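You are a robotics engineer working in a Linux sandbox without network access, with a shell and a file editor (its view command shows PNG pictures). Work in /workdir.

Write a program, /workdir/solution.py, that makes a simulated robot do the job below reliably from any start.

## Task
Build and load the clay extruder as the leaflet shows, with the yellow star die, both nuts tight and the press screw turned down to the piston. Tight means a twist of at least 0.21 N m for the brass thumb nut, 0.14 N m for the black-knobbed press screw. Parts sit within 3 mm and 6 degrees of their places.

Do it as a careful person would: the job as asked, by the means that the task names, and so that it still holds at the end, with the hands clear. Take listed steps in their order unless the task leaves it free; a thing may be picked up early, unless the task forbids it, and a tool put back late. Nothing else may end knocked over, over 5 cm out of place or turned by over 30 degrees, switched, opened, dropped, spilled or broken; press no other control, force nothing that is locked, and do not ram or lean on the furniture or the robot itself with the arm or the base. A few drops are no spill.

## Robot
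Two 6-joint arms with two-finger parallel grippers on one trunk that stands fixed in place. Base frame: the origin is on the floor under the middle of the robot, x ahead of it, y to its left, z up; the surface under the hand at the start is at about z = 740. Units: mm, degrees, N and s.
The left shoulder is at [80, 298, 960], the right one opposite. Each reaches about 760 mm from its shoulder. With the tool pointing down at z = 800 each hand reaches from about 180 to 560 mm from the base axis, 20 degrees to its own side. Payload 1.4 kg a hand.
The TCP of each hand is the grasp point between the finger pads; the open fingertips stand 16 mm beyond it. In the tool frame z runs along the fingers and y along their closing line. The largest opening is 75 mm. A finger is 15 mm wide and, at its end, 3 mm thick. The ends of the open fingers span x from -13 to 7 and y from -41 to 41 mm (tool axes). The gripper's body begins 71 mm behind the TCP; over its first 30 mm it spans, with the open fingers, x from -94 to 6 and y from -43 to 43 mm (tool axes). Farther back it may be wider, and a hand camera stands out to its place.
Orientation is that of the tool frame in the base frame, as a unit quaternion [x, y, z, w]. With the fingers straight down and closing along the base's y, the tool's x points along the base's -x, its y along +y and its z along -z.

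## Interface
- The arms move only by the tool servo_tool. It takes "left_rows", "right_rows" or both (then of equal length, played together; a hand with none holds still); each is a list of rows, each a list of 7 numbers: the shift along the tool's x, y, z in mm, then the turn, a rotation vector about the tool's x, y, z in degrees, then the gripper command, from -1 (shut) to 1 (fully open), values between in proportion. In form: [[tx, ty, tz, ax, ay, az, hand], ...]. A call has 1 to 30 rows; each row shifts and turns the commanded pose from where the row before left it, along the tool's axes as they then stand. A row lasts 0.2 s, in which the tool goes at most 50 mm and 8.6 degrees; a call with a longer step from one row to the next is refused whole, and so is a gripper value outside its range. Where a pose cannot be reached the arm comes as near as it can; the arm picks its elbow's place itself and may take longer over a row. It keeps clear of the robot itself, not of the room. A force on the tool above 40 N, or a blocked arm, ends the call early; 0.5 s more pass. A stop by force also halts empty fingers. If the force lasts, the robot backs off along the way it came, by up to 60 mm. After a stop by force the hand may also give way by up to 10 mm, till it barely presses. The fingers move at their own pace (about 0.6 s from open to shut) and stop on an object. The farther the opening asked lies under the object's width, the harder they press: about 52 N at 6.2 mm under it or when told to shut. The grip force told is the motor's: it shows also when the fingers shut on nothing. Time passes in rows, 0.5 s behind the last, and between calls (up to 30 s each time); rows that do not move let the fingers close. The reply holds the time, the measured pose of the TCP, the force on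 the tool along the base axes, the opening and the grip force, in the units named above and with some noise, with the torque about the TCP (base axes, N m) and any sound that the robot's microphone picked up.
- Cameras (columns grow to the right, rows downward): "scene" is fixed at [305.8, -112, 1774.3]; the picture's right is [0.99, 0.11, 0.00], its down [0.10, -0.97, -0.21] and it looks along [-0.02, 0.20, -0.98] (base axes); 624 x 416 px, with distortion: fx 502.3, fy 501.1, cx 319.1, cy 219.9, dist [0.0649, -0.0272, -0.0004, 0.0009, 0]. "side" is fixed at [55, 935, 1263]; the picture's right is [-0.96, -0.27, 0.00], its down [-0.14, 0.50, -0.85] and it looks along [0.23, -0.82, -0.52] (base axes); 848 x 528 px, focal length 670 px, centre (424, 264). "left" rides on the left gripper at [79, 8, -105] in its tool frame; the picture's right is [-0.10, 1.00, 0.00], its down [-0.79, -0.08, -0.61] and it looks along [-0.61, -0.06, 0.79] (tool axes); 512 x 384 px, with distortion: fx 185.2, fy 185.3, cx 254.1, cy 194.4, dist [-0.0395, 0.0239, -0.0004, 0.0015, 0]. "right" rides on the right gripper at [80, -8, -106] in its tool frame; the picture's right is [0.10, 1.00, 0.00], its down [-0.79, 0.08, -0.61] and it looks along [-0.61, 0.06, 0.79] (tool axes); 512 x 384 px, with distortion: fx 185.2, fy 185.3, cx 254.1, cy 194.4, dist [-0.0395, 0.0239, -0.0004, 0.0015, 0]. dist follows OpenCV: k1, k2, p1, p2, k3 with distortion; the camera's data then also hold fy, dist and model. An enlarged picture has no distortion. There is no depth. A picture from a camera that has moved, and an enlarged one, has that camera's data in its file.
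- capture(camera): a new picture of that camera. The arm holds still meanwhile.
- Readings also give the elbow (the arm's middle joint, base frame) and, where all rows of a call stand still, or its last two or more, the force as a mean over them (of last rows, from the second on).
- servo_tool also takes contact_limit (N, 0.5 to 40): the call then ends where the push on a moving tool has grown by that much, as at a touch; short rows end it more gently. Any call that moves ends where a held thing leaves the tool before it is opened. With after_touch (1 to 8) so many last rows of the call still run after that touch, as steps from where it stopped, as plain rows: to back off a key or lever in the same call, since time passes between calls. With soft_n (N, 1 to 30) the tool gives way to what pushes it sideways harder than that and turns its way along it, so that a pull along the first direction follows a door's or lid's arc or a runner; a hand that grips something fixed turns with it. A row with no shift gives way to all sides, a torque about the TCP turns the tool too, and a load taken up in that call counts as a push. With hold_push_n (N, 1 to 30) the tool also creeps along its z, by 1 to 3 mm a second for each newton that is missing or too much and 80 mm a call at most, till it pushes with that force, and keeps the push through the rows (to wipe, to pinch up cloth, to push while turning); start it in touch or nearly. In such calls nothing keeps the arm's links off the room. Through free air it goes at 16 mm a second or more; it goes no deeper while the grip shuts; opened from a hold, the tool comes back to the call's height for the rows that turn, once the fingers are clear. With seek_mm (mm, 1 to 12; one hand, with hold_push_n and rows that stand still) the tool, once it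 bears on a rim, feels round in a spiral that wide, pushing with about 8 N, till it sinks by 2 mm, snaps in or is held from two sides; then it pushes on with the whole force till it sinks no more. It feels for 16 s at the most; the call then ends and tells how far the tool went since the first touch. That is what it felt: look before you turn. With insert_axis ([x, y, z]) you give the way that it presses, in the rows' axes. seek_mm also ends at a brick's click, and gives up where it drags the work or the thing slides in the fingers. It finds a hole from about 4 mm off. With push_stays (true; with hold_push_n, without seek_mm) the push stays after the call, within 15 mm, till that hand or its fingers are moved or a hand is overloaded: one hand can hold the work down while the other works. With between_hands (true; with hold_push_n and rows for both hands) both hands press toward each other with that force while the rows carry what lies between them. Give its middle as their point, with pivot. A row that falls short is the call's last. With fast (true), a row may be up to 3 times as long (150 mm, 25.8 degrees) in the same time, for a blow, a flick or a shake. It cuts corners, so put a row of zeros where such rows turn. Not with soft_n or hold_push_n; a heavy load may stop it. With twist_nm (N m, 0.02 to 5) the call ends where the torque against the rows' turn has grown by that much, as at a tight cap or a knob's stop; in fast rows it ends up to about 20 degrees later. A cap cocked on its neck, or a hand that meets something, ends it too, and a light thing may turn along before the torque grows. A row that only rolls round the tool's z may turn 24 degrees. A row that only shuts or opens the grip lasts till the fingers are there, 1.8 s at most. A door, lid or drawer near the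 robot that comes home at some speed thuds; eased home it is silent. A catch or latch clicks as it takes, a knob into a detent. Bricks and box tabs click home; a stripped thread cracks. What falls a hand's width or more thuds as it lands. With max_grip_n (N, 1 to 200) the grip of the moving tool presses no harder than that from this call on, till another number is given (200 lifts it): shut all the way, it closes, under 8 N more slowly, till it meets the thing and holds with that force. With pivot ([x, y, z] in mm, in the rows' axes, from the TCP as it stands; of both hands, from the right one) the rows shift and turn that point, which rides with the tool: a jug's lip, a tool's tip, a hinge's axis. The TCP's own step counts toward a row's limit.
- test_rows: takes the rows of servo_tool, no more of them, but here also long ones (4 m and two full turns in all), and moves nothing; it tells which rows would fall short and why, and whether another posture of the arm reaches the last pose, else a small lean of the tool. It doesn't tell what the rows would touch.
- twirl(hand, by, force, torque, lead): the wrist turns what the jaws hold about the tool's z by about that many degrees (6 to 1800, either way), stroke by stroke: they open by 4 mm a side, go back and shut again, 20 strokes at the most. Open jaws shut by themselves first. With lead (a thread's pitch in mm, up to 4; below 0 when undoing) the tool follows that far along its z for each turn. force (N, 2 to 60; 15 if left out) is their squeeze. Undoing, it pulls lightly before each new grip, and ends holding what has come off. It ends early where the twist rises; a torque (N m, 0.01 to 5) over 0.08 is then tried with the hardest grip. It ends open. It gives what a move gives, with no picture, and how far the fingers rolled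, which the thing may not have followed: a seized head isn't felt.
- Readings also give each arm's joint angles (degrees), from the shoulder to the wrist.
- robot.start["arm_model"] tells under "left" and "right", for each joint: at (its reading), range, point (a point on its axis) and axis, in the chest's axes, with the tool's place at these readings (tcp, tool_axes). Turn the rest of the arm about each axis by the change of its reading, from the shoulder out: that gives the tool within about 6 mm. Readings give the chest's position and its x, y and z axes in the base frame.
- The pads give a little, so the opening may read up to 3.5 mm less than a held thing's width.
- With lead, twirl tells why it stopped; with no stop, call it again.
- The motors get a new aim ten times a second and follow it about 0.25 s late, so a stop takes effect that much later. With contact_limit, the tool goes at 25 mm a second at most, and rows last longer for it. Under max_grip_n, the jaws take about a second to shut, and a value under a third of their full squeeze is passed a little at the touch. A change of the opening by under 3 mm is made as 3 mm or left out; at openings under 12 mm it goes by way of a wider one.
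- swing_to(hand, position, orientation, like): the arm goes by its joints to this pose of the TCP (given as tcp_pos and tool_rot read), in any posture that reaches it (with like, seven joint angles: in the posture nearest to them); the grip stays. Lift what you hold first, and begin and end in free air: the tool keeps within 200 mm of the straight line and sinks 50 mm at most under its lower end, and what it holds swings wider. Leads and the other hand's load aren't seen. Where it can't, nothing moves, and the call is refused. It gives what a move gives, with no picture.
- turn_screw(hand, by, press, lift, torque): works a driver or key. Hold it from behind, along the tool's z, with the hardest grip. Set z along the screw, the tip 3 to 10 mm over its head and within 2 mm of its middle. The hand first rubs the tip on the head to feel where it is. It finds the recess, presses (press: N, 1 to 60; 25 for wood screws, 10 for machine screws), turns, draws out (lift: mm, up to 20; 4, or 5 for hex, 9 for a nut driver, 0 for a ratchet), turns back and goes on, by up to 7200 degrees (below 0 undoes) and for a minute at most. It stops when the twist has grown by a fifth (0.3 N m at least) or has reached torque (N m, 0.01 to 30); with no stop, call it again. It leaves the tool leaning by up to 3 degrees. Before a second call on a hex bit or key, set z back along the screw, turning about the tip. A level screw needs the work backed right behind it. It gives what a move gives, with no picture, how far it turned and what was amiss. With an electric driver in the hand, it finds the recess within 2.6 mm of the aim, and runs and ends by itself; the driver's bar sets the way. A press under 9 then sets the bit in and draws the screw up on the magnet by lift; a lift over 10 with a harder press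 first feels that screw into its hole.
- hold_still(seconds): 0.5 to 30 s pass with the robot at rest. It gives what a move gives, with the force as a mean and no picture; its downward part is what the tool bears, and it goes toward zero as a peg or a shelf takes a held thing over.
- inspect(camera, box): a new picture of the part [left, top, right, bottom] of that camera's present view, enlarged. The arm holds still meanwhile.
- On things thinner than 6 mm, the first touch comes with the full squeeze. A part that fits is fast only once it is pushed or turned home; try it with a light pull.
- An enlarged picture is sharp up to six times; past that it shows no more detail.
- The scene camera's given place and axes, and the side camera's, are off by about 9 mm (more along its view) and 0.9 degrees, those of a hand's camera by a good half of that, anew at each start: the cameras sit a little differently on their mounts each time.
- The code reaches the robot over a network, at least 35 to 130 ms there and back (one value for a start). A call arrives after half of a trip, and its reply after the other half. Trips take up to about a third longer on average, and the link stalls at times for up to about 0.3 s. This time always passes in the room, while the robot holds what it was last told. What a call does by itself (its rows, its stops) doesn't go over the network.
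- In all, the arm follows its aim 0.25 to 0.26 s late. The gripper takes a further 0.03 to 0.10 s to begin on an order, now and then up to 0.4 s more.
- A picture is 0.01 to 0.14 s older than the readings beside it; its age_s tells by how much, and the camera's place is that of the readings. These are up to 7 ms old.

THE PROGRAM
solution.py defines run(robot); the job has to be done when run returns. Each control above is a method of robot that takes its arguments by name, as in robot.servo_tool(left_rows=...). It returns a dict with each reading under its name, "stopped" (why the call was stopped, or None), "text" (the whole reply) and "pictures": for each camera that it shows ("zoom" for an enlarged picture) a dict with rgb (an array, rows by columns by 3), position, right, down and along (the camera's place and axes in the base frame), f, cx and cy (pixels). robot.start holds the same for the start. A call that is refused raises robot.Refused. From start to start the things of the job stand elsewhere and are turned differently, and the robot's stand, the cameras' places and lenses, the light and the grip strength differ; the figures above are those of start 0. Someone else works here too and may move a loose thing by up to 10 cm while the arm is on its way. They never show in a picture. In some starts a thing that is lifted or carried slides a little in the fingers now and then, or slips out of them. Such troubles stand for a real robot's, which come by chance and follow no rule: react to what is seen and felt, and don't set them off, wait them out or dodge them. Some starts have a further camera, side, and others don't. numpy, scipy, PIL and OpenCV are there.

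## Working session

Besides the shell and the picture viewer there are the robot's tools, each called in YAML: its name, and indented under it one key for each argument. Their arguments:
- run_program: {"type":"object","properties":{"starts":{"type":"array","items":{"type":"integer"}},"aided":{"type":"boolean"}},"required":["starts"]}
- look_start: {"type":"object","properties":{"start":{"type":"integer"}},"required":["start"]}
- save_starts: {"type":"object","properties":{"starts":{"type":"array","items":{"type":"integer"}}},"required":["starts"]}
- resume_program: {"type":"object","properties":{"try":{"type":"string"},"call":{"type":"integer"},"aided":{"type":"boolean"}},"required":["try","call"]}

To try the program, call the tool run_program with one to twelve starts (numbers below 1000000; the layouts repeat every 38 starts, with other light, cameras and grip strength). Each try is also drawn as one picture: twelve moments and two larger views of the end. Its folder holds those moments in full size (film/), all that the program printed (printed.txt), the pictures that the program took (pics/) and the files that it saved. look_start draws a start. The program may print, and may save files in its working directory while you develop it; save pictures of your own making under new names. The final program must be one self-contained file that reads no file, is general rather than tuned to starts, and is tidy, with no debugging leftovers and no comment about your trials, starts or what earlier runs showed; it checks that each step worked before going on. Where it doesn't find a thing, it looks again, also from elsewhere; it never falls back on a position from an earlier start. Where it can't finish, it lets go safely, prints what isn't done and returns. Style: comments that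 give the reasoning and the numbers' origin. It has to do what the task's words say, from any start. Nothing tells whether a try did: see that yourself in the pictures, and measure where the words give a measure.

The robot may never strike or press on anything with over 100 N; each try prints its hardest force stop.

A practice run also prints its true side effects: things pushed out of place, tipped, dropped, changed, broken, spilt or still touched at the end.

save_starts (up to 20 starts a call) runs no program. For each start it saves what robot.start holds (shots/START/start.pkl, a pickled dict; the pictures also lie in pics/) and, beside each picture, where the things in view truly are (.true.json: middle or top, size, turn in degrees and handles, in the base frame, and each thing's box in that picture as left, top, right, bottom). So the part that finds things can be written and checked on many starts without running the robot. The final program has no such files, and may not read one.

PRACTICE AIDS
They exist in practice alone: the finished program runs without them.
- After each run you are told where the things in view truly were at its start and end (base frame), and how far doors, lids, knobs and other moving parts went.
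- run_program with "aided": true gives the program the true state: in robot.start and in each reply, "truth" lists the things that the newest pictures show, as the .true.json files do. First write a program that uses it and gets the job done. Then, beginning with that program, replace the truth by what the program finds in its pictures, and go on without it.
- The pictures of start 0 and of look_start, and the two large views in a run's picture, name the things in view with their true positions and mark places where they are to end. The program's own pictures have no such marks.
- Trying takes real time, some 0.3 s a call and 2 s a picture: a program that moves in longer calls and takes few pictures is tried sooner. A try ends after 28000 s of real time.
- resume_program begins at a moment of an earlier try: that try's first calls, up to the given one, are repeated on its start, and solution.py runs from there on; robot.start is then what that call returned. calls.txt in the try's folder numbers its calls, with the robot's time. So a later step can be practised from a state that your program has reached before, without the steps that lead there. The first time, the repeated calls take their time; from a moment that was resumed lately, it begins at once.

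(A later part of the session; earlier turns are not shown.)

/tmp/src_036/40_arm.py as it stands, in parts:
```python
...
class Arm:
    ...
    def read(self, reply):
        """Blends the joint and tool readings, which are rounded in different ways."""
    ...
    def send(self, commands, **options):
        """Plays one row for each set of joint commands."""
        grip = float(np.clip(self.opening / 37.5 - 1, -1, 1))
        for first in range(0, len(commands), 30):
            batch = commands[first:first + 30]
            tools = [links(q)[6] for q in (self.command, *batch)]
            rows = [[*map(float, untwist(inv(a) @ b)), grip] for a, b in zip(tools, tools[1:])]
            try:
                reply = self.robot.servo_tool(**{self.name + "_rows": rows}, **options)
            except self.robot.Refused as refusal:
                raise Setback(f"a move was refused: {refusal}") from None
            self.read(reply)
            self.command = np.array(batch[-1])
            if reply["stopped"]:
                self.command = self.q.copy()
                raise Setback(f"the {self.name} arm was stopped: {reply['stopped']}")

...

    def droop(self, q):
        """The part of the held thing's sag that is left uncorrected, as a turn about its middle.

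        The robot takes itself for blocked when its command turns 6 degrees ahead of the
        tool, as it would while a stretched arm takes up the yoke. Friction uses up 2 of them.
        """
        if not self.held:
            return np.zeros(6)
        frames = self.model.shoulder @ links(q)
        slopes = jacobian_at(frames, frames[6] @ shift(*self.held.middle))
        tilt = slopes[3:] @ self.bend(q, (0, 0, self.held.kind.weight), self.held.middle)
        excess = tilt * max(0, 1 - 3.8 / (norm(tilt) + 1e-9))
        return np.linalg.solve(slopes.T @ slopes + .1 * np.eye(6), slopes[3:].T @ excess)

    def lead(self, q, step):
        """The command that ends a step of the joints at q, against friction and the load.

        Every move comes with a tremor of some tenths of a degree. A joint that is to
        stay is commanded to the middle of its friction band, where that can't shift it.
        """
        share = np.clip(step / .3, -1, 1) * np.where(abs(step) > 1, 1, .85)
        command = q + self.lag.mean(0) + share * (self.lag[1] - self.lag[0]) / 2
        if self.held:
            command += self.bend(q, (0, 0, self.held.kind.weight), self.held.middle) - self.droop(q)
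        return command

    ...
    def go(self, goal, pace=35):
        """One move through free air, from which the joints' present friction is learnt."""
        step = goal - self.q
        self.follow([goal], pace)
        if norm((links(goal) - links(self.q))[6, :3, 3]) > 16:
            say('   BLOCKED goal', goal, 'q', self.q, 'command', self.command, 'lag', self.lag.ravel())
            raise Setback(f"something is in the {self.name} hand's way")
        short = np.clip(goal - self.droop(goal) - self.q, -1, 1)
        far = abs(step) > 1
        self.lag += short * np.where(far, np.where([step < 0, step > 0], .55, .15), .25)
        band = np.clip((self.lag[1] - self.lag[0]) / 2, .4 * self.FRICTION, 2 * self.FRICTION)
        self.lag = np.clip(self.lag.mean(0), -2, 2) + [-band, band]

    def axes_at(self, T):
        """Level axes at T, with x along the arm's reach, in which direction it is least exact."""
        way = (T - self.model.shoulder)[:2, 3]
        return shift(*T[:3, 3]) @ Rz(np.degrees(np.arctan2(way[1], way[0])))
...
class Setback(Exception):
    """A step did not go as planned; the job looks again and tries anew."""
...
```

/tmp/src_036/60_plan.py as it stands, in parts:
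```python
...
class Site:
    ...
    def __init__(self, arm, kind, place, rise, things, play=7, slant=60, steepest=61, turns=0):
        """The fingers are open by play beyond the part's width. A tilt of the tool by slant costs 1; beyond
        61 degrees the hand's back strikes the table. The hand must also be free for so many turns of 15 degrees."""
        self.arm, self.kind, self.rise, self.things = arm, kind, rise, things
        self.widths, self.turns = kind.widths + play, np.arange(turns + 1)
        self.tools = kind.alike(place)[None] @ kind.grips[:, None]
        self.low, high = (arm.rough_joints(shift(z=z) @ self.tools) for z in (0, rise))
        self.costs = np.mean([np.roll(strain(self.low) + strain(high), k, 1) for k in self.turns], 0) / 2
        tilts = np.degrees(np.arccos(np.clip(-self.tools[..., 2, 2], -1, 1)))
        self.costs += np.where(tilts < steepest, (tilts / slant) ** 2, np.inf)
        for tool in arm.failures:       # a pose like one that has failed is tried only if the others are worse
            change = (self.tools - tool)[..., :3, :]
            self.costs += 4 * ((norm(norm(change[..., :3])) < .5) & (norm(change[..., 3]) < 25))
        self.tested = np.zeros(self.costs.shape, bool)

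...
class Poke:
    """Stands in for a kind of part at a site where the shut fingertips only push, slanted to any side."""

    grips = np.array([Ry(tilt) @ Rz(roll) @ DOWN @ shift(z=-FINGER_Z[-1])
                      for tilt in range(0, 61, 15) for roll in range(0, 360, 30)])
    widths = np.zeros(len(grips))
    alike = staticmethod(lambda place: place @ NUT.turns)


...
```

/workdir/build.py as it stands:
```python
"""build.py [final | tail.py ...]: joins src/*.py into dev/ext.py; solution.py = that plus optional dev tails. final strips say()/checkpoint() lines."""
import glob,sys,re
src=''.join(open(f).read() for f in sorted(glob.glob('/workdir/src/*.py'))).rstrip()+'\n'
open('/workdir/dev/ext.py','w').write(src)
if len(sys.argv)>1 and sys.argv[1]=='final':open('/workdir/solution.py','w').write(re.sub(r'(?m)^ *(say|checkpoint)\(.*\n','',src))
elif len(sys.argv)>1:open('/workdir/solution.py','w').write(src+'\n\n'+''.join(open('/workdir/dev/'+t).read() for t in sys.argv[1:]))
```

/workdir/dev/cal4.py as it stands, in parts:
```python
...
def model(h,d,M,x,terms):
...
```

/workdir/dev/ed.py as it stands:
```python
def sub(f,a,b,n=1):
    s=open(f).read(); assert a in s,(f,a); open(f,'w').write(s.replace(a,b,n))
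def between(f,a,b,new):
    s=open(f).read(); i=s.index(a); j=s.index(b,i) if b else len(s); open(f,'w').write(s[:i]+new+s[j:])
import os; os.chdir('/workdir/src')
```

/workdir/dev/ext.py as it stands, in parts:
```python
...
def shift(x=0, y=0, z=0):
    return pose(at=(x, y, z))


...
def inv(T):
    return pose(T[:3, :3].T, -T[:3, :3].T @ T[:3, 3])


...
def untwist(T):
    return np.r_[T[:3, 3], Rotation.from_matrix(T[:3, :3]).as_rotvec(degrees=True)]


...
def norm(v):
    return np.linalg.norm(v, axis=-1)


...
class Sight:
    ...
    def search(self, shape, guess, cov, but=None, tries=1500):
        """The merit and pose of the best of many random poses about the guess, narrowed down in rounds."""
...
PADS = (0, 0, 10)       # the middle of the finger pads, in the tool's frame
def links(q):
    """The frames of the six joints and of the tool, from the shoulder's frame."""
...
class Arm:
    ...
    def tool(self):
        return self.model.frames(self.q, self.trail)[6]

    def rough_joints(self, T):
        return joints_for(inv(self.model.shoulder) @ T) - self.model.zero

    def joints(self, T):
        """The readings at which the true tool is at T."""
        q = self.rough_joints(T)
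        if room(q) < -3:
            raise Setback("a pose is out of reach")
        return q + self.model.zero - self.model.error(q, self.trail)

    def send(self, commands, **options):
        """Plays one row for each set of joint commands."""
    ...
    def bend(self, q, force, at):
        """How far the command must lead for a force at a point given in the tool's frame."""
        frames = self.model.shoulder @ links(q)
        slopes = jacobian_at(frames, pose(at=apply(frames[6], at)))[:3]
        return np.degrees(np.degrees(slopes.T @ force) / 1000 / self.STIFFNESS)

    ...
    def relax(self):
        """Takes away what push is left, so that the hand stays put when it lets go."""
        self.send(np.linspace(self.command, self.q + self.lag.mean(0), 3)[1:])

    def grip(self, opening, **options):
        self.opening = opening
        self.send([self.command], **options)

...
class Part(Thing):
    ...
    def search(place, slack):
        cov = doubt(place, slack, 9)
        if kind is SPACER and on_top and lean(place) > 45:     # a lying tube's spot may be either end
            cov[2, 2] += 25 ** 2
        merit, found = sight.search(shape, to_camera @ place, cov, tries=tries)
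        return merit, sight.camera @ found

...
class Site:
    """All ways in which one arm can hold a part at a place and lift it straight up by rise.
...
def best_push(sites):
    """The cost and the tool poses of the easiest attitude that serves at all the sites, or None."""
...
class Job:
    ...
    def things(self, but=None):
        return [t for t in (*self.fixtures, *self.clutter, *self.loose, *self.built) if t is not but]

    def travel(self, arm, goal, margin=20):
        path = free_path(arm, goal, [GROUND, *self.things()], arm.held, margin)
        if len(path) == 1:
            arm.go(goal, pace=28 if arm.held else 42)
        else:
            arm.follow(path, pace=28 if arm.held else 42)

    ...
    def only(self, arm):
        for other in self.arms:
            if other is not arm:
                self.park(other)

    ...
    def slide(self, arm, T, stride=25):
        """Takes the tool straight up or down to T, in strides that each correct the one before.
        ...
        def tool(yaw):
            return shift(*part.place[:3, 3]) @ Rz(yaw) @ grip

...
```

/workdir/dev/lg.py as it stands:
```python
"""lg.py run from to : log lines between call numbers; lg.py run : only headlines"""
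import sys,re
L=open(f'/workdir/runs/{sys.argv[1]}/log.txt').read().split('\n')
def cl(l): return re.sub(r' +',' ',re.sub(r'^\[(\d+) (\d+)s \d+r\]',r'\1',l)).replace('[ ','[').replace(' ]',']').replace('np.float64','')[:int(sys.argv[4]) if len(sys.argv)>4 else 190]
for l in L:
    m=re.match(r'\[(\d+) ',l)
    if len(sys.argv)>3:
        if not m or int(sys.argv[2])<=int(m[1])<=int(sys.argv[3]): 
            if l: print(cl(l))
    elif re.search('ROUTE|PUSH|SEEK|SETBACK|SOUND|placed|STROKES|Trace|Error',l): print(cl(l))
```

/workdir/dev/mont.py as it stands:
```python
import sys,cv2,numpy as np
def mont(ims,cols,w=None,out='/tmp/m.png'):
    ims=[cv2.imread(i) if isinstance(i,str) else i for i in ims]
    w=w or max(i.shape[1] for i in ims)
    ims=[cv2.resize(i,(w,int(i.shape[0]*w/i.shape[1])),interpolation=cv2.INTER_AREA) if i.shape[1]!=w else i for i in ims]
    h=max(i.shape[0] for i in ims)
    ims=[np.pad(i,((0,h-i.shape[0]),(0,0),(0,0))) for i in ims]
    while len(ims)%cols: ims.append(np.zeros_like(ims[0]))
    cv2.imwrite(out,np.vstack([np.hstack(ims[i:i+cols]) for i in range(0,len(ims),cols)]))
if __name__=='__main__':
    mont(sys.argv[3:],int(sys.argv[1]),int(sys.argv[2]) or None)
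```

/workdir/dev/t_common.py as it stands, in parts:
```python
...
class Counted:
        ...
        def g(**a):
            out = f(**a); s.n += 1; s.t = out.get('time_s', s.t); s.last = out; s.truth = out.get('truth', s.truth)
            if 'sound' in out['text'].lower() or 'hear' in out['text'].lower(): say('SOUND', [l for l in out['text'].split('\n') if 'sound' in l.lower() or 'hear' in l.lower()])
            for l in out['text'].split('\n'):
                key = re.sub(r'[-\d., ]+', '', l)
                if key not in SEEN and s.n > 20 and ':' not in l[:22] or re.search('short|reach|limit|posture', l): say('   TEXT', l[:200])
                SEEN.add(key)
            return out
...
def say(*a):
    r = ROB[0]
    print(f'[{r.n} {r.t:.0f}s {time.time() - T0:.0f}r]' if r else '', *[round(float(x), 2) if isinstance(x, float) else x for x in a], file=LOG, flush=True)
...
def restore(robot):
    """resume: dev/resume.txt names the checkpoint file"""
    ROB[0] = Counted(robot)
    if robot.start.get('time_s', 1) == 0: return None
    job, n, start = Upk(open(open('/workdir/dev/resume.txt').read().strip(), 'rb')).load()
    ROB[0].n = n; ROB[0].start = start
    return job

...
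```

```bash
cd /workdir && cat > dev/t_x.py <<'EOF'

def run(robot):
    job = restore(robot); arm = job.arms[0]
    def rep(tag):
        d = untwist(inv(links(arm.q)[6]) @ links(arm.command)[6])
        say(tag, norm(d[:3]), norm(d[3:]), np.array(arm.reply['ft_force']))
    job.only(arm)
    arm.grip(0, max_grip_n=15)
    for name, cmds in (('small calls', 9), ('one call', 1)):
        for mode in ('force', 'shift'):
            site = Site(arm, Poke, shift(-120, -230, 2), 40, job.things(), play=0)
            cost, (tool,) = best_push([site])
            job.travel(arm, arm.joints(shift(z=40) @ tool))
            job.slide(arm, tool)
            base = arm.command.copy()
            if mode == 'force': full = arm.bend(arm.q, (0, 0, -8), PADS)
            else: full = arm.rough_joints(shift(z=-70) @ tool) - arm.rough_joints(tool)
            rows = np.array([base + full * k / 18 for k in range(1, 19)])
            try:
                for part in np.array_split(rows, cmds):
                    arm.send(list(part)); rep(f'{name} {mode}')
            except Setback as e:
                k = int(re.search(r'row (\d+)', str(e))[1]); d = untwist(inv(links(arm.q)[6]) @ links(part[k - 1])[6]); g = untwist(inv(links(base)[6]) @ links(part[k - 1])[6])
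                say('STOP', name, mode, e, norm(d[:3]), norm(d[3:]), 'moved', norm(g[:3]), norm(g[3:]))
                arm.lag = np.array([-arm.FRICTION, arm.FRICTION])
            arm.relax()
            job.slide(arm, shift(z=40) @ tool)
EOF
python3 build.py t_common.py t_x.py
```

```text
(no output)
```

resume_program:
  try: "036_start6"
  call: 418

```text
start 6: the program ran to its end; ended at 634 s after 46 calls; force stops 0; side effects: none; picture: runs/038_start6/film.png
truly, at the start (base frame, mm): white catch tile middle [393.0, 155.0, 758.0], turned -90.0 degrees; silver die holder middle [398.0, 290.0, 758.0], turned -90.0 degrees; yellow star die middle [364.0, -161.0, 758.0], turned 172.0 degrees; aluminium barrel middle [509.0, 237.0, 782.0], turned 134.0 degrees; terracotta clay slug middle [470.0, 486.0, 760.0], turned -173.0 degrees; black piston middle [418.0, 407.0, 764.0], turned -117.0 degrees; steel spacer tube middle [588.0, 230.0, 789.0], turned -90.0 degrees; steel spacer tube middle [588.0, 300.0, 789.0], turned -90.0 degrees; red yoke middle [493.0, -121.0, 759.0], turned -89.0 degrees; brass thumb nut middle [397.0, -255.0, 759.0], turned -17.0 degrees; brass thumb nut middle [551.0, -189.0, 759.0], turned 10.0 degrees; black-knobbed press screw middle [570.0, -80.0, 767.0], turned -25.0 degrees; green strip die middle [388.0, -85.0, 758.0], turned -90.0 degrees
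truly, at the end (base frame, mm): silver die holder middle [533.0, 70.0, 800.0], turned -90.0 degrees; aluminium barrel middle [532.0, 70.0, 836.0], turned 87.0 degrees; black piston middle [532.0, 71.0, 867.0], turned -162.0 degrees; steel spacer tube middle [534.0, 127.0, 843.0], turned -100.0 degrees; steel spacer tube middle [533.0, 13.0, 843.0], turned -120.0 degrees; red yoke middle [493.0, -121.0, 759.0], turned -89.0 degrees; brass thumb nut middle [397.0, -255.0, 759.0], turned -17.0 degrees; brass thumb nut middle [551.0, -189.0, 759.0], turned 10.0 degrees; black-knobbed press screw middle [573.0, -76.0, 767.0], turned 21.0 degrees; green strip die middle [388.0, -85.0, 758.0], turned -90.0 degrees; blue coil die middle [388.0, 75.0, 758.0], turned -90.0 degrees; extruder parts board middle [488.0, 70.0, 761.0], turned -90.0 degrees; red extruder stand middle [533.0, 70.0, 827.0], turned -90.0 degrees; yellow t-shirt middle [717.0, -425.0, 775.0], its own corners (two of the hem, then the upper outer ends) [[636.0, -420.0, 742.0], [712.0, -402.0, 741.0], [733.0, -523.0, 741.0], [656.0, -352.0, 743.0]], the middle of its top edge [809.0, -478.0, 742.0], 17% lying open
```

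```bash
cd /workdir && python3 dev/lg.py 038_start6 418 480 200 | grep -v TEXT; sed -n 455,466p runs/036_start6/calls.txt
```

```text
423 small calls force 16.81 1.77 [-0.4 -2.4 5.8]
424 small calls force 22.19 2.72 [-3.4 4.5 3.9]
425 small calls force 29.02 3.84 [-0.2 -1. 4.9]
426 small calls force 35.29 4.6 [-1.2 -0.6 6.3]
427 small calls force 42.1 5.71 [-0.9 -2.4 8.3]
428 small calls force 48.91 6.77 [0.1 -2.3 5.9]
429 small calls force 54.46 7.77 [-2.4 -0.2 10.2]
430 small calls force 61.2 9.08 [-1.5 0.1 8.8]
431 small calls force 67.41 9.92 [-1.6 0.4 10.7]
438 small calls shift 16.81 1.07 [-2.9 3.5 5.5]
439 small calls shift 24.4 1.68 [-4.4 4.5 5.2]
440 small calls shift 32.05 1.95 [-2.2 0.9 6.]
441 small calls shift 39.57 2.4 [-4.2 4.6 9.3]
442 small calls shift 47.58 3.09 [-4.1 5.1 10.6]
443 small calls shift 55.95 4.06 [-5.3 8. 12.6]
444 small calls shift 64.48 5.1 [-6.6 7.9 15.6]
445 small calls shift 74.39 6.62 [-4. 3.3 14.2]
446 small calls shift 82.58 7.44 [-5.1 5.9 16.3]
453 one call force 64.36 9.47 [1.3 -3.9 10.2]
460 one call shift 81.58 7.32 [-6.1 7.4 17.7]
455 635.1 s servo_tool
456 636.5 s servo_tool
457 638.1 s servo_tool
458 640.9 s servo_tool
459 643.6 s servo_tool
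460 645.8 s servo_tool
461 647.7 s servo_tool
462 649.8 s servo_tool
463 651.5 s servo_tool
464 652.3 s servo_tool
465 652.4 s inspect
466 653.6 s servo_tool
```

```bash
cd /workdir && cat > dev/t_x.py <<'EOF'

_lift = Job.lift
def lift(self, arm, rise):
    if arm.name != 'left' or not arm.held: return _lift(self, arm, rise)
    def rep(tag):
        d = untwist(inv(links(arm.q)[6]) @ links(arm.command)[6])
        say(tag, 'trail', arm.trail, norm(d[:3]), norm(d[3:]), 'z', arm.tool[2, 3] - t0[2, 3], np.array(arm.reply['ft_force']))
    q0, t0 = arm.q.copy(), arm.tool
    for name, force, up, rows, calls in (('soft', 4, 12, 8, 1), ('more', 5, 12, 8, 1), ('shift only', 0, 60, 8, 1), ('steps', 4.5, 12, 12, 6), ('slow', 4.5, 12, 24, 1), ('quick', 4, 12, 3, 1), ('high', 4.5, 50, 12, 1)):
        base = arm.command.copy()
        full = arm.bend(q0, (0, 0, force), arm.held.middle) + arm.rough_joints(shift(z=up + 8) @ t0) - arm.rough_joints(t0)
        cs = np.array([base + full * k / rows for k in range(1, rows + 1)])
        try:
            for part in np.array_split(cs, calls):
                arm.send(list(part)); rep(name)
            arm.send([arm.command] * 6); rep(name + ' still')
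        except Setback as e:
            k = int(re.search(r'row (\d+)', str(e))[1]); d = untwist(inv(links(arm.q)[6]) @ links(part[min(k, len(part)) - 1])[6])
            say('STOP', name, e, norm(d[:3]), norm(d[3:])); rep('after')
        for _ in range(3):
            try: arm.send(list(np.linspace(arm.command, q0, 9)[1:])); break
            except Setback as e: say('STOP down', e)
        rep('   down')
    raise KeyboardInterrupt
Job.lift = lift
_run2 = run
def run(robot):
    try: _run2(robot)
    except KeyboardInterrupt: pass
LAST = 9
EOF
python3 build.py t_common.py t_run.py t_x.py
```

```text
(no output)
```

resume_program:
  try: "036_start6"
  call: 418

```text
start 6: the program ran to its end; ended at 677 s after 54 calls; force stops 0; side effects: ex yoke is still touched; picture: runs/039_start6/film.png
truly, at the start (base frame, mm): white catch tile middle [393.0, 155.0, 758.0], turned -90.0 degrees; silver die holder middle [398.0, 290.0, 758.0], turned -90.0 degrees; yellow star die middle [364.0, -161.0, 758.0], turned 172.0 degrees; aluminium barrel middle [509.0, 237.0, 782.0], turned 134.0 degrees; terracotta clay slug middle [470.0, 486.0, 760.0], turned -173.0 degrees; black piston middle [418.0, 407.0, 764.0], turned -117.0 degrees; steel spacer tube middle [588.0, 230.0, 789.0], turned -90.0 degrees; steel spacer tube middle [588.0, 300.0, 789.0], turned -90.0 degrees; red yoke middle [493.0, -121.0, 759.0], turned -89.0 degrees; brass thumb nut middle [397.0, -255.0, 759.0], turned -17.0 degrees; brass thumb nut middle [551.0, -189.0, 759.0], turned 10.0 degrees; black-knobbed press screw middle [570.0, -80.0, 767.0], turned -25.0 degrees; green strip die middle [388.0, -85.0, 758.0], turned -90.0 degrees
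truly, at the end (base frame, mm): silver die holder middle [533.0, 71.0, 800.0], turned -90.0 degrees; aluminium barrel middle [532.0, 70.0, 836.0], turned 87.0 degrees; black piston middle [532.0, 71.0, 867.0], turned -162.0 degrees; steel spacer tube middle [534.0, 127.0, 843.0], turned -100.0 degrees; steel spacer tube middle [533.0, 13.0, 843.0], turned -120.0 degrees; red yoke middle [411.0, -197.0, 760.0], turned 135.0 degrees; brass thumb nut middle [397.0, -255.0, 759.0], turned -17.0 degrees; brass thumb nut middle [551.0, -189.0, 759.0], turned 10.0 degrees; black-knobbed press screw middle [573.0, -76.0, 767.0], turned 21.0 degrees; green strip die middle [388.0, -85.0, 758.0], turned -90.0 degrees; blue coil die middle [388.0, 75.0, 758.0], turned -90.0 degrees; extruder parts board middle [488.0, 70.0, 761.0], turned -90.0 degrees; red extruder stand middle [533.0, 70.0, 827.0], turned -90.0 degrees; yellow t-shirt middle [717.0, -425.0, 775.0], its own corners (two of the hem, then the upper outer ends) [[636.0, -420.0, 742.0], [712.0, -402.0, 741.0], [733.0, -523.0, 741.0], [656.0, -352.0, 743.0]], the middle of its top edge [809.0, -478.0, 742.0], 17% lying open
```

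```bash
cd /workdir && python3 dev/lg.py 039_start6 455 520 200 | grep -v TEXT | sed -n '/gripped/,$p'
```

```text
(no output)
```

```bash
cd /workdir && python3 dev/lg.py 039_start6 440 520 200 | grep -v TEXT | sed -n '/ROUTE yoke left/,$p'
```

```text
(no output)
```

```bash
cd /workdir && ls runs | tail -3; tail -32 runs/039_start6/log.txt | cut -c1-200
```

```text
037_start6
038_start6
039_start6
[439 606s 39r] ROUTE yoke left 3.21 36 [-25.     0.    18.75   0.   -30.     0.  ] [  0.68  25.16 147.23] True
[443 619s 49r]   measure yoke 0.79 213.1 [-0.5  -0.77 -0.27] 0.21
[448 626s 51r]     settled 4 [ 0.71  1.28 -1.09  0.08  0.52 -0.08]
[452 631s 54r]     settled 1 [-0.8  -0.05 -0.09  0.03 -0.27 -0.08]
[453 633s 57r]   gripped 36 35.6 [ 0.73  0.13 -0.32  0.06 -0.27  0.05]
[454 635s 61r] soft trail [-0.08  2.64  2.08  2.04 -0.3   0.18] 50.55 6.75 z 5.73 [ 2.4 -5.2 -4.5]
[455 637s 62r]    TEXT stopped in row 6 (left hand): the arm was blocked; the commanded pose is now the measured one
[455 637s 62r] STOP soft the left arm was stopped: stopped in row 6 (left hand): the arm was blocked; the commanded pose is now the measured one 45.95 6.66
[455 637s 62r] after trail [0. 0. 0. 0. 0. 0.] 0.0 0.0 z 1.82 [-0.3  1.8 -1.3]
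[456 640s 69r]    down trail [ 0.02 -0.12 -0.36  2.15 -0.   -0.11] 6.16 1.68 z 0.23 [-1.2  2.3  0.3]
[457 642s 73r] more trail [ 0.01  2.53  1.    1.92 -0.13 -0.25] 40.94 5.48 z 19.15 [ 3.8 -6.2 -4.2]
[458 644s 75r] STOP more the left arm was stopped: stopped in row 6 (left hand): the arm was blocked; the commanded pose is now the measured one 41.98 6.73
[458 644s 75r] after trail [0. 0. 0. 0. 0. 0.] 0.0 0.0 z 10.07 [-0.5  0.8 -3.2]
[459 646s 78r]    down trail [ 0.04  0.03 -0.43  0.95  0.09 -0.1 ] 1.86 0.58 z 0.68 [ 1.5 -1.7 -0.1]
[460 649s 83r] STOP shift only the left arm was stopped: stopped in row 8 (left hand): the arm was blocked; the commanded pose is now the measured one 43.28 4.83
[460 649s 83r] after trail [0. 0. 0. 0. 0. 0.] 0.0 0.0 z 30.57 [ 0.   1.1 -3.1]
[461 651s 85r]    down trail [ 0.15  0.33 -1.37  2.23  0.02 -0.09] 3.28 1.21 z 1.19 [ 0.7 -2.5 -2.3]
[462 652s 87r] steps trail [ 0.08  0.87 -0.77  1.94 -0.06 -0.08] 9.9 2.05 z 0.97 [-1.3  2.  -2.7]
[463 653s 88r] steps trail [ 0.09  1.46 -0.33  1.72 -0.12 -0.18] 18.58 2.87 z 0.97 [-0.8 -0.3 -4. ]
[464 655s 89r] STOP steps the left arm was stopped: stopped in row 2 (left hand): the arm was blocked; the commanded pose is now the measured one 31.16 4.29
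[464 655s 89r] after trail [0. 0. 0. 0. 0. 0.] 0.0 0.0 z -0.08 [-0.7  0.3 -0.2]
[465 657s 96r]    down trail [ 0.1   0.11 -0.46  0.92 -0.19 -0.09] 1.67 0.6 z 0.02 [ 1.5 -3.3  1.6]
[466 663s 109r] STOP slow the left arm was stopped: stopped in row 24 (left hand): the arm was blocked; the commanded pose is now the measured one 61.64 9.2
[466 663s 109r] after trail [0. 0. 0. 0. 0. 0.] 0.0 0.0 z 3.57 [-0.4  0.6 -1.2]
[467 666s 116r]    down trail [ 0.19 -0.13 -0.13  0.78 -0.12 -0.09] 2.71 0.54 z 0.86 [ 3.  -3.4  0.3]
[468 667s 119r] quick trail [ 0.04  1.23  2.44  0.46 -0.12 -0.17] 33.44 4.15 z 19.57 [ 3.6 -7.1 -5.1]
[469 669s 121r] STOP quick the left arm was stopped: stopped in row 6 (left hand): the arm was blocked; the commanded pose is now the measured one 51.6 7.36
[469 669s 121r] after trail [0. 0. 0. 0. 0. 0.] 0.0 0.0 z 8.81 [-1.   0.8 -2.7]
[470 671s 125r]    down trail [ 0.06 -0.23  0.01  0.92 -0.02 -0.09] 3.05 0.71 z 0.93 [ 0.1  0.3 -3. ]
[471 675s 128r] STOP high the left arm was stopped: stopped in row 12 (left hand): the arm was blocked; the commanded pose is now the measured one 44.98 6.11
[471 675s 128r] after trail [0. 0. 0. 0. 0. 0.] 0.0 0.0 z 53.01 [-1.7  0.8 -3. ]
[472 677s 131r]    down trail [ 0.02  0.2  -0.75  1.46  0.1   0.03] 2.46 0.91 z 0.11 [-1.6  1.5 -2.8]
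```

```bash
cd /workdir && cat > /tmp/e.py <<'EOF'
exec(open('/workdir/dev/ed.py').read())
between('40_arm.py','    def droop(self, q):','    def lead(self, q, step):','')
sub('40_arm.py',' self.held.middle) - self.droop(q)',' self.held.middle)')
sub('40_arm.py','''        if norm((links(goal) - links(self.q))[6, :3, 3]) > 16:
            say('   BLOCKED goal', goal, 'q', self.q, 'command', self.command, 'lag', self.lag.ravel())
            raise Setback(f"something is in the {self.name} hand's way")
        short = np.clip(goal - self.droop(goal) - self.q, -1, 1)
        far = abs(step) > 1
''','''        short, far = np.clip(goal - self.q, -1, 1), abs(step) > 1
''')
sub('40_arm.py','''        self.lag = np.clip(self.lag.mean(0), -2, 2) + [-band, band]
''','''        self.lag = np.clip(self.lag.mean(0), -2, 2) + [-band, band]
        say('   BLOCKED goal', goal, 'q', self.q, 'command', self.command, 'lag', self.lag.ravel()) if norm((links(goal) - links(self.q))[6, :3, 3]) > 16 else 0
        if norm((links(goal) - links(self.q))[6, :3, 3]) > 16:
            raise Setback(f"something is in the {self.name} hand's way")
''')
sub('40_arm.py','''                self.command = self.q.copy()
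                raise''','''                self.command, self.lag = self.q.copy(), self.lag - self.lag.mean(0)
                raise''')
sub('60_plan.py','''        for tool in arm.failures: ''','''        # A load makes a stretched arm trail by over 30 mm, at which the robot takes itself for blocked.
        self.costs += (kind.weight * (norm((place - arm.model.shoulder)[:2, 3]) / 1000) ** 2 / 1.1) ** 6
        for tool in arm.failures: ''')
sub('60_plan.py','''    widths = np.zeros(len(grips))
''','''    widths, weight = np.zeros(len(grips)), 0
''')
EOF
python3 /tmp/e.py; python3 dev/lg.py 036_start14 | cut -c1-150; grep -h "  stand" runs/036_start14/log.txt | awk '{print $1,$(NF-5),$(NF-4),$(NF)}' | tr -d '[]' | awk 'NR==1||($4-p)^2>.5{print; p=$4}'
```

```text
66 ROUTE white tile left 4.92 50 [-3.83 0. 21.42 0. -22.5 0.] [-3.83 0. 31.42] True
147 placed white tile 52.8 0.71 168.0 [-2.37 0.3 1.04 -0.01 2.77 0.05]
147 SETBACK the white tile does not sit right
168 placed white tile 52.8 0.67 168.0 [-2.11 0.21 0.45 0.08 2.81 0.]
168 ROUTE white tile left 16.16 50 [-7.07 0. 20.06 0. -45. 0.] [-7.44 -0.07 30.11] True
180 PUSH white tile [-1.5 2.08 18.67] [-90. 0. 0.] -1.91
218 ROUTE white tile left 12.24 50 [-7.07 0. 20.06 0. -45. 0.] [-7.44 -0.07 30.11] True
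275 placed white tile 53.8 0.65 117.6 [-0.85 0.02 0.17 -0.22 -0.22 -0.44]
281 ROUTE die holder left 7.0 58 [-1. 0. 18.95 0. -30. 0.] [0.53 1.61 61.55] True
321 placed die holder 71.6 0.71 388.0 [-0.2 -0.67 0.02 -0.21 -0.19 -179.89]
326 ROUTE yellow star die left 4.65 46 [-3.83 0. 23.12 0. -22.5 0.] [-3.6 -0.03 73.61] True
358 placed yellow star die 52.4 0.65 157.0 [0.09 0.9 0.08 -0.13 -0.3 0.]
363 ROUTE barrel left 1.96 55 [-5. 0. 51.75 0. -30. 0.] [-3.96 0.14 106.48] True
394 placed barrel 67.3 0.72 364.0 [-0.2 0.95 -0.58 -0.05 0.45 -0.16]
399 ROUTE clay slug left 8.76 38 [-8.66 0. 37.49 0. -60. 0.] [-7.54 2.6 130.51] True
439 placed clay slug 50.2 0 0 [-0.04 -0.86 0.61 -0.1 0.08 -14.78]
443 ROUTE piston left 5.49 38.6 [-6.09 0. 29.79 0. -37.5 0.] [-5.45 1.98 132.83] True
476 placed piston 50.9 0.6 135.6 [-1.08 -0.26 -0.03 -0.24 -0.13 -15.11]
479 ROUTE spacer left 1.98 15.6 [-3.83 0. 64.92 0. -22.5 0.] [-2.71 58.47 119.39] True
516 placed spacer 27.9 0.74 176.0 [0.58 -0.45 -0.03 -0.08 0.38 -15.23]
521 ROUTE spacer left 2.55 15.6 [-5. 0. 64.75 0. -30. 0.] [-3.29 -53.22 118.44] True
551 placed spacer 27.9 0.55 176.0 [0.78 -0.87 0.29 -0.26 0.49 -29.94]
556 ROUTE yoke left 8.67 36 [-25. 0. 18.75 0. -30. 0.] [0.92 25.83 147.48] True
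627 placed yoke 48.5 0.67 391.2 [-1.1 -0.11 -0.2 1.24 -0.33 179.9]
630 ROUTE thumb nut right 5.91 29 [-7.93 0. 19.57 0. -52.5 0.] [-3.63 50.62 165.85] True
666 placed thumb nut 42.8 0.78 211.6 [1.04 0.94 -0.03 -0.16 -0.11 34.68]
667 STROKES left 4.96 [-3.83 0. 21.92 0. -22.5 0.] 45
793 ROUTE thumb nut left 1.91 29 [-5. 0. 21.75 0. -30. 0.] [-3.72 -55.42 170.14] True
828 placed thumb nut 41.6 0.64 192.4 [0.04 -0.64 -0.08 0.69 0.38 -58.2]
829 STROKES left 7.62 [-7.93 0. 19.57 0. -52.5 0.] 30
961 ROUTE press screw right 19.2 14.3 [0. 29.2 64.85 -90. -0. 0.] [-6.41 -28.02 203.23] True
989 SOUND ['heard: thud']
989 SETBACK the right arm was stopped: stopped in row 4 (right hand): the held thing left the tool; the commanded pose is now the measured one
1004 ROUTE press screw left 3.17 44.0 [-5. 0. 73.75 0. -30. 0.] [0.82 0.47 214.73] True
1045 placed press screw 56.4 0.54 293.4 [-1.39 2.89 0.6 1.38 0.95 -42.31]
1046 STROKES left 3.64 [-7.07 0. 72.56 0. -45. 0.] 45
80 0.17 1.04 0.09
815 5.34 -1.18 18.33
1020 -0.79 1.3 
1030 5.78 -0.34 18.21
```

```bash
cd /workdir && python3 dev/lg.py 036_start14 667 800 190 | grep -v change | grep -v " settled" | awk 'NR<8||NR>22' | head -80
```

```text
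667 STROKES left 4.96 [-3.83 0. 21.92 0. -22.5 0.] 45
671 STROKE seen 0.69 [-1.19 0.49 143.19 -0.1 0.23 34.69]
676 STROKE seen 0.68 [-0.67 1.04 143.15 -0.24 0.11 34.71]
678 end [-0.23 -0.66 -1.04] -119.9 27.4 [-4. -0.1 -0.2] [-0.05 -0.12 0.03]
681 STROKE seen 0.74 [-0.6 0.91 142.39 -0.1 0.09 34.71]
683 end [-0.34 0.73 -1.12] -119.63 28.9 [-3.3 0.5 0.4] [0.06 -0.07 0.05]
686 STROKE seen 0.74 [-0.25 0.98 142.22 -0.16 0.08 34.71]
726 STROKE seen 0.69 [-0.1 1.86 139.02 -0.16 0.11 34.76]
728 end [-0.61 -2.02 -3.15] -119.84 28.7 [-6.2 -0.8 -0.2] [0.03 -0.13 0.07]
731 STROKE seen 0.71 [-0.16 1.54 138.32 -0.13 0.1 34.75]
733 end [-0.56 -2.41 -3.85] -119.83 27.4 [-5.3 -0.4 0.4] [0.08 -0.27 0.04]
736 STROKE seen 0.74 [-0.29 1.64 137.6 -0.11 0.12 34.75]
738 end [-0.52 -1.1 -2.8] -119.82 28.7 [-4.3 0.3 0.7] [0.04 -0.06 0.06]
741 STROKE seen 0.69 [-0.18 1.74 137.7 -0.2 0.11 34.76]
743 end [0.06 -4.62 -3.54] -120.09 27.2 [-5.1 -0.6 0.6] [0.06 -0.22 0.04]
746 STROKE seen 0.74 [-0.22 1.12 136.95 -0.13 0.03 34.75]
748 end [-0.36 -1.09 -3.45] -119.77 28.7 [-4. -1.2 -0.3] [0.01 -0.12 0.04]
751 STROKE seen 0.71 [-0.65 1.49 136.53 -0.22 0.1 34.75]
753 end [0.03 -1.24 -4.58] -119.62 28.5 [-3.8 0.3 0.1] [0.02 0. 0.03]
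756 STROKE seen 0.73 [-0.5 1.25 136.39 -0.21 0.1 34.75]
758 end [-0.39 -0.73 -4.69] -119.98 27.4 [-4.3 -0.1 0.1] [0.04 -0.19 0.12]
761 STROKE seen 0.76 [-0.63 1.15 135.51 -0.09 0.06 34.75]
763 end [-0.35 0.23 -3.7] -118.86 28.9 [-2.7 -0.4 -0.3] [0.06 0.06 0.09]
766 STROKE seen 0.65 [-7.9 0.01 131.9 -0.05 -0.05 34.67]
768 TEXT stopped in row 3 (left hand): the torque grew by the amount asked; the commanded pose is now the measured one
768 stop the left arm was stopped: stopped in row 3 (left hand): the torque grew by the amount asked; the commanded pose is now the measured one
768 end [2.42 3.18 0.21] -2.78 27.2 [-3.9 1.5 -3.5] [0.13 0.08 -0.07]
771 STROKE seen 0.73 [-9.52 -1.94 132.69 -0.19 -0.02 34.65]
771 CHECKPOINT threaded
775 tight 0.22 0.05 28.5 [7.2 -4.1 1.3] [0.3 0.21 0.19]
776 tight 0.24 -1.0 28.5 [3.5 -2.9 0.8] [0.13 0.06 0.19]
777 tight 0.27 -1.82 28.5 [2.7 -1.5 1.6] [-0.08 -0.05 0.15]
778 tight 0.32 -2.6 28.5 [2.4 -1.2 0.3] [0.01 0.05 0.19]
779 tight 0.33 -3.58 28.5 [5.5 -3.5 1.8] [0.15 0.16 0.3]
780 tight 0.27 -4.85 28.5 [5.8 -3.4 1.5] [0.25 0.2 0.36]
781 tight 0.33 -5.51 28.5 [2.3 -1.9 0.3] [0.14 -0.03 0.31]
782 tight 0.31 -6.64 28.5 [2.6 -1.9 0.1] [0.03 -0.11 0.24]
783 tight 0.39 -7.15 28.7 [5.5 -2.8 1.5] [0.35 0.24 0.26]
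784 tight 0.39 -8.14 28.7 [2. -1.9 0.5] [0.01 -0.06 0.23]
785 tight 0.41 -9.05 28.7 [5. -3.6 0.6] [-0.01 0.19 0.42]
786 tight 0.35 -10.32 28.7 [3.4 -3.8 1.6] [0.31 0.14 0.33]
787 tight 0.45 -10.74 28.7 [1. -0.8 0.2] [-0.03 -0.07 0.3]
788 tight 0.48 -11.61 28.7 [1.1 -2. 0.] [0.2 -0.01 0.49]
791 CHECKPOINT thumb nut
793 ROUTE thumb nut left 1.91 29 [-5. 0. 21.75 0. -30. 0.] [-3.72 -55.42 170.14] True
796 measure thumb nut 0.62 91.8 [2.22 -0.27 0.39] 0.34
```

```bash
cd /workdir && cat > dev/strokes.py <<'EOF'
import sys,re,glob,numpy as np
np.set_printoptions(precision=1,suppress=True,linewidth=200)
for f in sorted(glob.glob(f'/workdir/runs/{sys.argv[1]}_*/log.txt')):
    G=[]
    for l in open(f):
        n=lambda s:[float(x) for x in re.findall(r'-?\d+\.?\d*',s)]
        if 'STROKES' in l: G.append(dict(h=l.split('STROKES')[1].split()[0],g=n(l.split('STROKES')[1]),e=[],s=[],t=[]))
        elif '    end ' in l: G[-1]['e'].append(n(l.split('end')[1])[:4])
        elif 'STROKE seen' in l: G[-1]['s'].append(n(l.split('seen')[1])[1:4])
        elif '   tight ' in l: G[-1]['t'].append(n(l.split('tight')[1])[:2])
    for g in G:
        e=np.array(g['e']);s=np.array(g['s']);t=np.array(g['t'] or [[0,0]])
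        if len(e): print(f.split('/')[-2][4:],g['h'][0],'tilt',g['g'][5],'n',len(e),'endz',np.array([e[:,2].min(),np.median(e[:,2]),e[:,2].max()]),'xy',np.median(abs(e[:,:2]),0),'seen z',s[[0,-1],2],'drift',s[-1,:2]-s[0,:2],'tight',len(t),t[-1,0],t[-1,1].round())
EOF
python3 dev/strokes.py 036
```

```text
start11 l tilt -7.5 n 18 endz [-2.3  2.3  3.6] xy [0.8 0.9] seen z [144.9 138.2] drift [-0.2  1.9] tight 14 0.51 -11.0
start11 r tilt -37.5 n 16 endz [-6.8 -4.3 -1.1] xy [1.7 2.6] seen z [144.7 138.6] drift [-2.9 -1.2] tight 104 0.07 -104.0
start11 r tilt -37.5 n 3 endz [-0.6  3.3  4.6] xy [1.2 2.4] seen z [139.  137.6] drift [ 0.1 -0.5] tight 29 0.52 -27.0
start11 l tilt -22.5 n 18 endz [-2.8 -1.5 -0.5] xy [1.7 2.3] seen z [138.5 128. ] drift [-1.2  0.2] tight 16 0.43 -13.0
start14 l tilt -22.5 n 19 endz [-4.7 -2.8  0.2] xy [0.3 1.8] seen z [143.2 132.7] drift [-8.3 -2.4] tight 14 0.48 -12.0
start14 l tilt -52.5 n 18 endz [-3.4 -1.8 -0.3] xy [1.3 1.4] seen z [146.3 138.7] drift [0.4 0.6] tight 27 0.49 -25.0
start14 l tilt -45.0 n 18 endz [-1.9  2.5  4.2] xy [0.8 3.6] seen z [137.8 128.2] drift [-0.9 -2. ] tight 18 0.41 -16.0
start17 r tilt -22.5 n 18 endz [-1.2  1.9  2.7] xy [1.1 0.4] seen z [145.6 138. ] drift [-0.3  0.2] tight 40 0.48 -37.0
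start17 r tilt -7.5 n 18 endz [-5.5 -4.3 -0.7] xy [3.  0.9] seen z [145.8 139. ] drift [-1.8 -1.2] tight 32 0.51 -29.0
start17 l tilt -37.5 n 18 endz [-4.  -0.2  2.4] xy [1.2 0.4] seen z [138.  127.6] drift [-0.3 -0.5] tight 15 0.52 -13.0
start39 l tilt -15.0 n 18 endz [1.  2.6 4.7] xy [0.2 0.8] seen z [144.8 137.9] drift [ 0.3 -0. ] tight 24 0.49 -21.0
start39 r tilt -22.5 n 19 endz [-1.2  0.6  2.4] xy [1.3 1.2] seen z [146.  137.9] drift [-0.4  0.9] tight 22 0.54 -19.0
start39 l tilt -37.5 n 18 endz [-4.8 -0.8  1.2] xy [2.5 3.7] seen z [136.8 126.9] drift [-1.   0.6] tight 14 0.38 -12.0
start4 l tilt -7.5 n 18 endz [-2.  -0.7  1.1] xy [1.  3.4] seen z [145.2 138.1] drift [-0.2  0.4] tight 21 0.51 -18.0
start4 r tilt -22.5 n 18 endz [-2.1  2.5  4.6] xy [1.8 0.8] seen z [145.9 138.3] drift [0.1 1.2] tight 32 0.52 -29.0
start4 l tilt -22.5 n 19 endz [-2.8 -1.6  0.4] xy [0.7 1.4] seen z [138.  128.5] drift [ 0.3 -0.3] tight 15 0.45 -12.0
start41 l tilt -7.5 n 18 endz [-0.3  1.1  2.1] xy [1.7 0.8] seen z [145.  138.2] drift [0.1 1.8] tight 21 0.48 -18.0
start41 r tilt -22.5 n 18 endz [-2.6  1.2  3.4] xy [1.9 1.4] seen z [145.4 138.6] drift [ 2.7 -1.6] tight 18 0.48 -15.0
start41 l tilt -22.5 n 18 endz [-1.7  1.6  3.4] xy [0.8 2.1] seen z [137.7 127.4] drift [ 1.  -0.1] tight 16 0.39 -14.0
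start47 l tilt -7.5 n 18 endz [-4.6 -3.2 -2.6] xy [0.6 1.4] seen z [144.1 137.1] drift [0.7 1.9] tight 18 0.49 -15.0
start47 l tilt -7.5 n 19 endz [-0.7  3.1  4.9] xy [1.  2.3] seen z [145.  137.8] drift [-0.6  0.9] tight 12 0.49 -9.0
start47 l tilt -15.0 n 18 endz [-2.  -0.1  1.3] xy [2.  1.6] seen z [137.5 127. ] drift [ 0.1 -0.3] tight 15 0.48 -12.0
start48 r tilt -22.5 n 20 endz [-4.5  5.3 10.7] xy [4.  2.7] seen z [145.3 138.1] drift [ 0.5 -1. ] tight 34 0.48 -31.0
start48 r tilt -7.5 n 19 endz [-1.7 -0.3  1.3] xy [0.4 0.7] seen z [145.  136.9] drift [0.6 0.5] tight 17 0.5 -14.0
start48 l tilt -37.5 n 18 endz [-4.2  1.4  4.8] xy [1.2 1.6] seen z [137.2 127.7] drift [-0.4  0.3] tight 2 0.38 -0.0
start54 l tilt -22.5 n 18 endz [-4.1 -2.6 -0.9] xy [0.4 1.9] seen z [145.8 139.2] drift [-1.3 -0.2] tight 20 0.53 -17.0
start54 l tilt -30.0 n 19 endz [-6.5 -3.7 -0.5] xy [1.4 0.7] seen z [144.8 137.2] drift [-0.3 -0.5] tight 15 0.48 -13.0
start54 l tilt -30.0 n 18 endz [-3.1 -0.4  2.2] xy [1.4 3.2] seen z [138.1 128.3] drift [-0.3 -0.6] tight 14 0.55 -11.0
start56 l tilt -7.5 n 19 endz [-1.6  2.9  6.4] xy [1.1 0.8] seen z [145.4 137.7] drift [0.4 0.7] tight 38 0.5 -35.0
start56 l tilt -7.5 n 19 endz [-4.  -1.1 -0.4] xy [1.1 2. ] seen z [145.1 137.7] drift [-0.3  1.5] tight 15 0.49 -12.0
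start56 l tilt -15.0 n 18 endz [-0.2  2.   5.4] xy [1.  2.1] seen z [137.9 128.5] drift [-0.6 -1.6] tight 16 0.41 -14.0
start7 l tilt -22.5 n 18 endz [-1.6  0.1  1.2] xy [1.1 0.8] seen z [144.6 137.5] drift [-2.4  2.5] tight 51 0.51 -48.0
start7 l tilt -45.0 n 18 endz [-4.8  1.7  4. ] xy [1.9 0.7] seen z [145.5 138.3] drift [-2.  -0.4] tight 21 0.48 -19.0
start7 l tilt -45.0 n 18 endz [-3.1 -2.   0.1] xy [3.6 3.6] seen z [136.9 128.3] drift [-1.1 -1.7] tight 16 0.45 -14.0
```

```bash
cd /workdir && python3 dev/lg.py 036_start14 76 150 140 | grep -v change | awk '/press/{c++; if(c>14&&c%3) next} {print}' | cut -c1-125
```

```text
78 hand 48.8 0.33 0.34 [0.14 -0.49 -0.11 0.02 -0.57 -0.06] foot [-0.07 -0.5 -0.07]
80 stand 0.7 549.6 [0.17 1.04 -0.04 -0.04 0.07 0.09]
80 seat [0.17 1.04 -0.04 -0.04 0.07 0.09] off [0. 0.]
81 settled 1 [-0.91 -0.2 -3.12 -0.44 0.42 0.2]
88 hand 48.8 0.47 0.52 [2.06 -0.3 -3.24 0. -9.68 -0.09] foot [-1.59 0.2 -2.71]
90 hand 48.8 0.43 0.48 [1.39 -0.24 -2.37 0.14 -6.19 -0.26] foot [-0.91 0.19 -1.93]
92 stand 0.65 351.9 [-0.07 0.21 0.1 0.05 0.1 -0.01]
92 seat [-0.07 0.21 0.1 0.05 0.1 -0.01] off [0. 0.]
94 settled 2 [0.03 0.06 -2.35 0.41 0.11 0.07]
95 press [-4.5 0. -5.] [0 0 0] foot [-2.43 -0.82 2.57] turn [0.53 0.55 0.11] [1.3 -0.6 4.5]
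96 press [2.5 0.49 -1.] [0.6 0. -2.5] foot [-1.04 -0.05 2.94] turn [0.04 -0.36 0.11] [-4.2 1. 4.5]
97 press [2.5 0.03 -1.] [1.1 0. -2.5] foot [1.07 1.2 3.13] turn [-0.11 -0.42 -0.08] [-4.2 0.8 3.4]
98 press [2.5 -0.72 -1.] [1.6 0. -2.5] foot [1.3 -0.15 3.11] turn [-0.12 -0.27 0.12] [1.1 -0.2 6.2]
99 press [-3.12 1.43 -1.] [-1.29 0. -2.5] foot [1.44 0.86 1.98] turn [0.3 1.15 0.01] [-1.2 0.3 1.9]
100 press [-3.12 0.81 -1.] [-1.79 0. -2.5] foot [-0.99 1.19 2.88] turn [0.26 0.57 -0.12] [1. -1.6 3.9]
101 press [-3.12 0.62 -1.] [-2.29 0. -2.5] foot [-1.86 0.56 2.8] turn [0.12 0.22 0.01] [0.2 -0.5 5.3]
102 press [3.75 1. -1.] [1.74 0. -2.5] foot [1.2 1.25 3.23] turn [-0.14 -0.86 -0.13] [-1. 0.9 3.1]
103 press [3.75 0.58 -1.] [1.89 0. -2.5] foot [0.64 1.05 2.62] turn [-0.19 -0.72 0.02] [-4.3 1.8 6.1]
104 press [3.75 0.7 -1.] [2.39 0. -2.5] foot [0.64 -0.91 2.74] turn [-0.24 -0.67 0.13] [-2.6 0.4 6.3]
105 press [3.75 1.88 -1.] [2.89 0. -2.5] foot [0.51 0.83 2.33] turn [-0.3 -0.66 -0.05] [-7.3 1.6 6.3]
106 press [-4. -1.83 -1.] [-2.2 0. -2.5] foot [-2.51 -0.46 2.5] turn [0.23 0.5 -0.11] [1.4 -0.3 4.2]
107 press [4. -1.05 -1.] [1.68 0. -2.5] foot [1.28 0.17 2.6] turn [0.01 -0.33 -0.18] [-6.9 3.1 2.8]
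108 press [4. -1.44 -1.] [1.83 0. -2.5] foot [1.16 0.2 3.21] turn [-0.16 -0.63 -0.19] [-1.2 2.5 4.8]
109 press [4. -1.45 -1.] [2.33 0. -2.5] foot [0.96 0.08 2.96] turn [-0.21 -0.69 -0.18] [-3.5 1.4 4.6]
112 press [-4. 2.25 -1.] [-2.35 0. -2.5] foot [-2.58 0.63 2.26] turn [0.18 0.48 -0.07] [0. 0.2 4.3]
115 press [4. 2.09 -1.] [2.43 0. -2.5] foot [0.79 1.22 2.78] turn [0.06 -0.68 -0.13] [-2.6 0.2 4.4]
118 press [-4. -2.39 -1.] [-2.7 0. -2.5] foot [-3.59 -1.52 2.48] turn [-0.07 0.27 -0.14] [0.3 1.1 5.9]
121 press [4. -2.65 -1.] [2.65 0. -2.5] foot [1.08 -0.04 2.39] turn [-0.44 -0.36 -0.03] [-3.2 2.4 5.4]
124 lower 10.0 [0. 0.] [-1.1 0.28 13.72] [-5.3 2. 3.2]
125 press [0. 0. -6.5] [0 0 0] foot [-0.44 -0.11 -1.03] turn [-0.07 0.05 -0.08] [3. -1.4 4.1]
128 press [1.5 0.18 -1.] [1.3 0. -2.5] foot [1.74 1.72 -1.26] turn [0.14 0.03 -0.32] [1. -0.9 1.1]
131 press [2.25 0.88 -1.] [1.29 0. -2.5] foot [1.58 0.3 -1.01] turn [-0.03 -0.1 0.02] [0.9 -0.4 0.9]
134 press [2.4 0.06 -1.] [1.05 0. -2.5] foot [1.06 0.26 -1.12] turn [-0.07 -0.51 -0.11] [-0.9 0.3 1.]
137 press [-2.4 0.92 -1.] [-1.53 0. -2.5] foot [-4. 0.18 -1.37] turn [0.43 -0.1 -0.02] [-1.6 0.5 1.4]
140 press [-2.4 -1.43 -1.] [-1.56 0. -2.5] foot [-5.25 -1.03 -1.39] turn [-0.01 -0.4 0.16] [-4.3 1.1 1.1]
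147 stand 0.69 301.7 [1.03 1.35 0.62 0.14 0.19 0.16]
147 placed white tile 52.8 0.71 168.0 [-2.37 0.3 1.04 -0.01 2.77 0.05]
147 SETBACK the white tile does not sit right
```

```bash
cd /workdir && ls runs/036_start14/fits/00{78,88,90}*jpg; python3 dev/mont.py 2 700 runs/036_start14/fits/00{78,88,90}*jpg
```

```text
runs/036_start14/fits/0078_42_tile.jpg
runs/036_start14/fits/0078_43_tile.jpg
runs/036_start14/fits/0088_45_tile.jpg
runs/036_start14/fits/0088_46_tile.jpg
runs/036_start14/fits/0090_47_tile.jpg
runs/036_start14/fits/0090_48_tile.jpg
```

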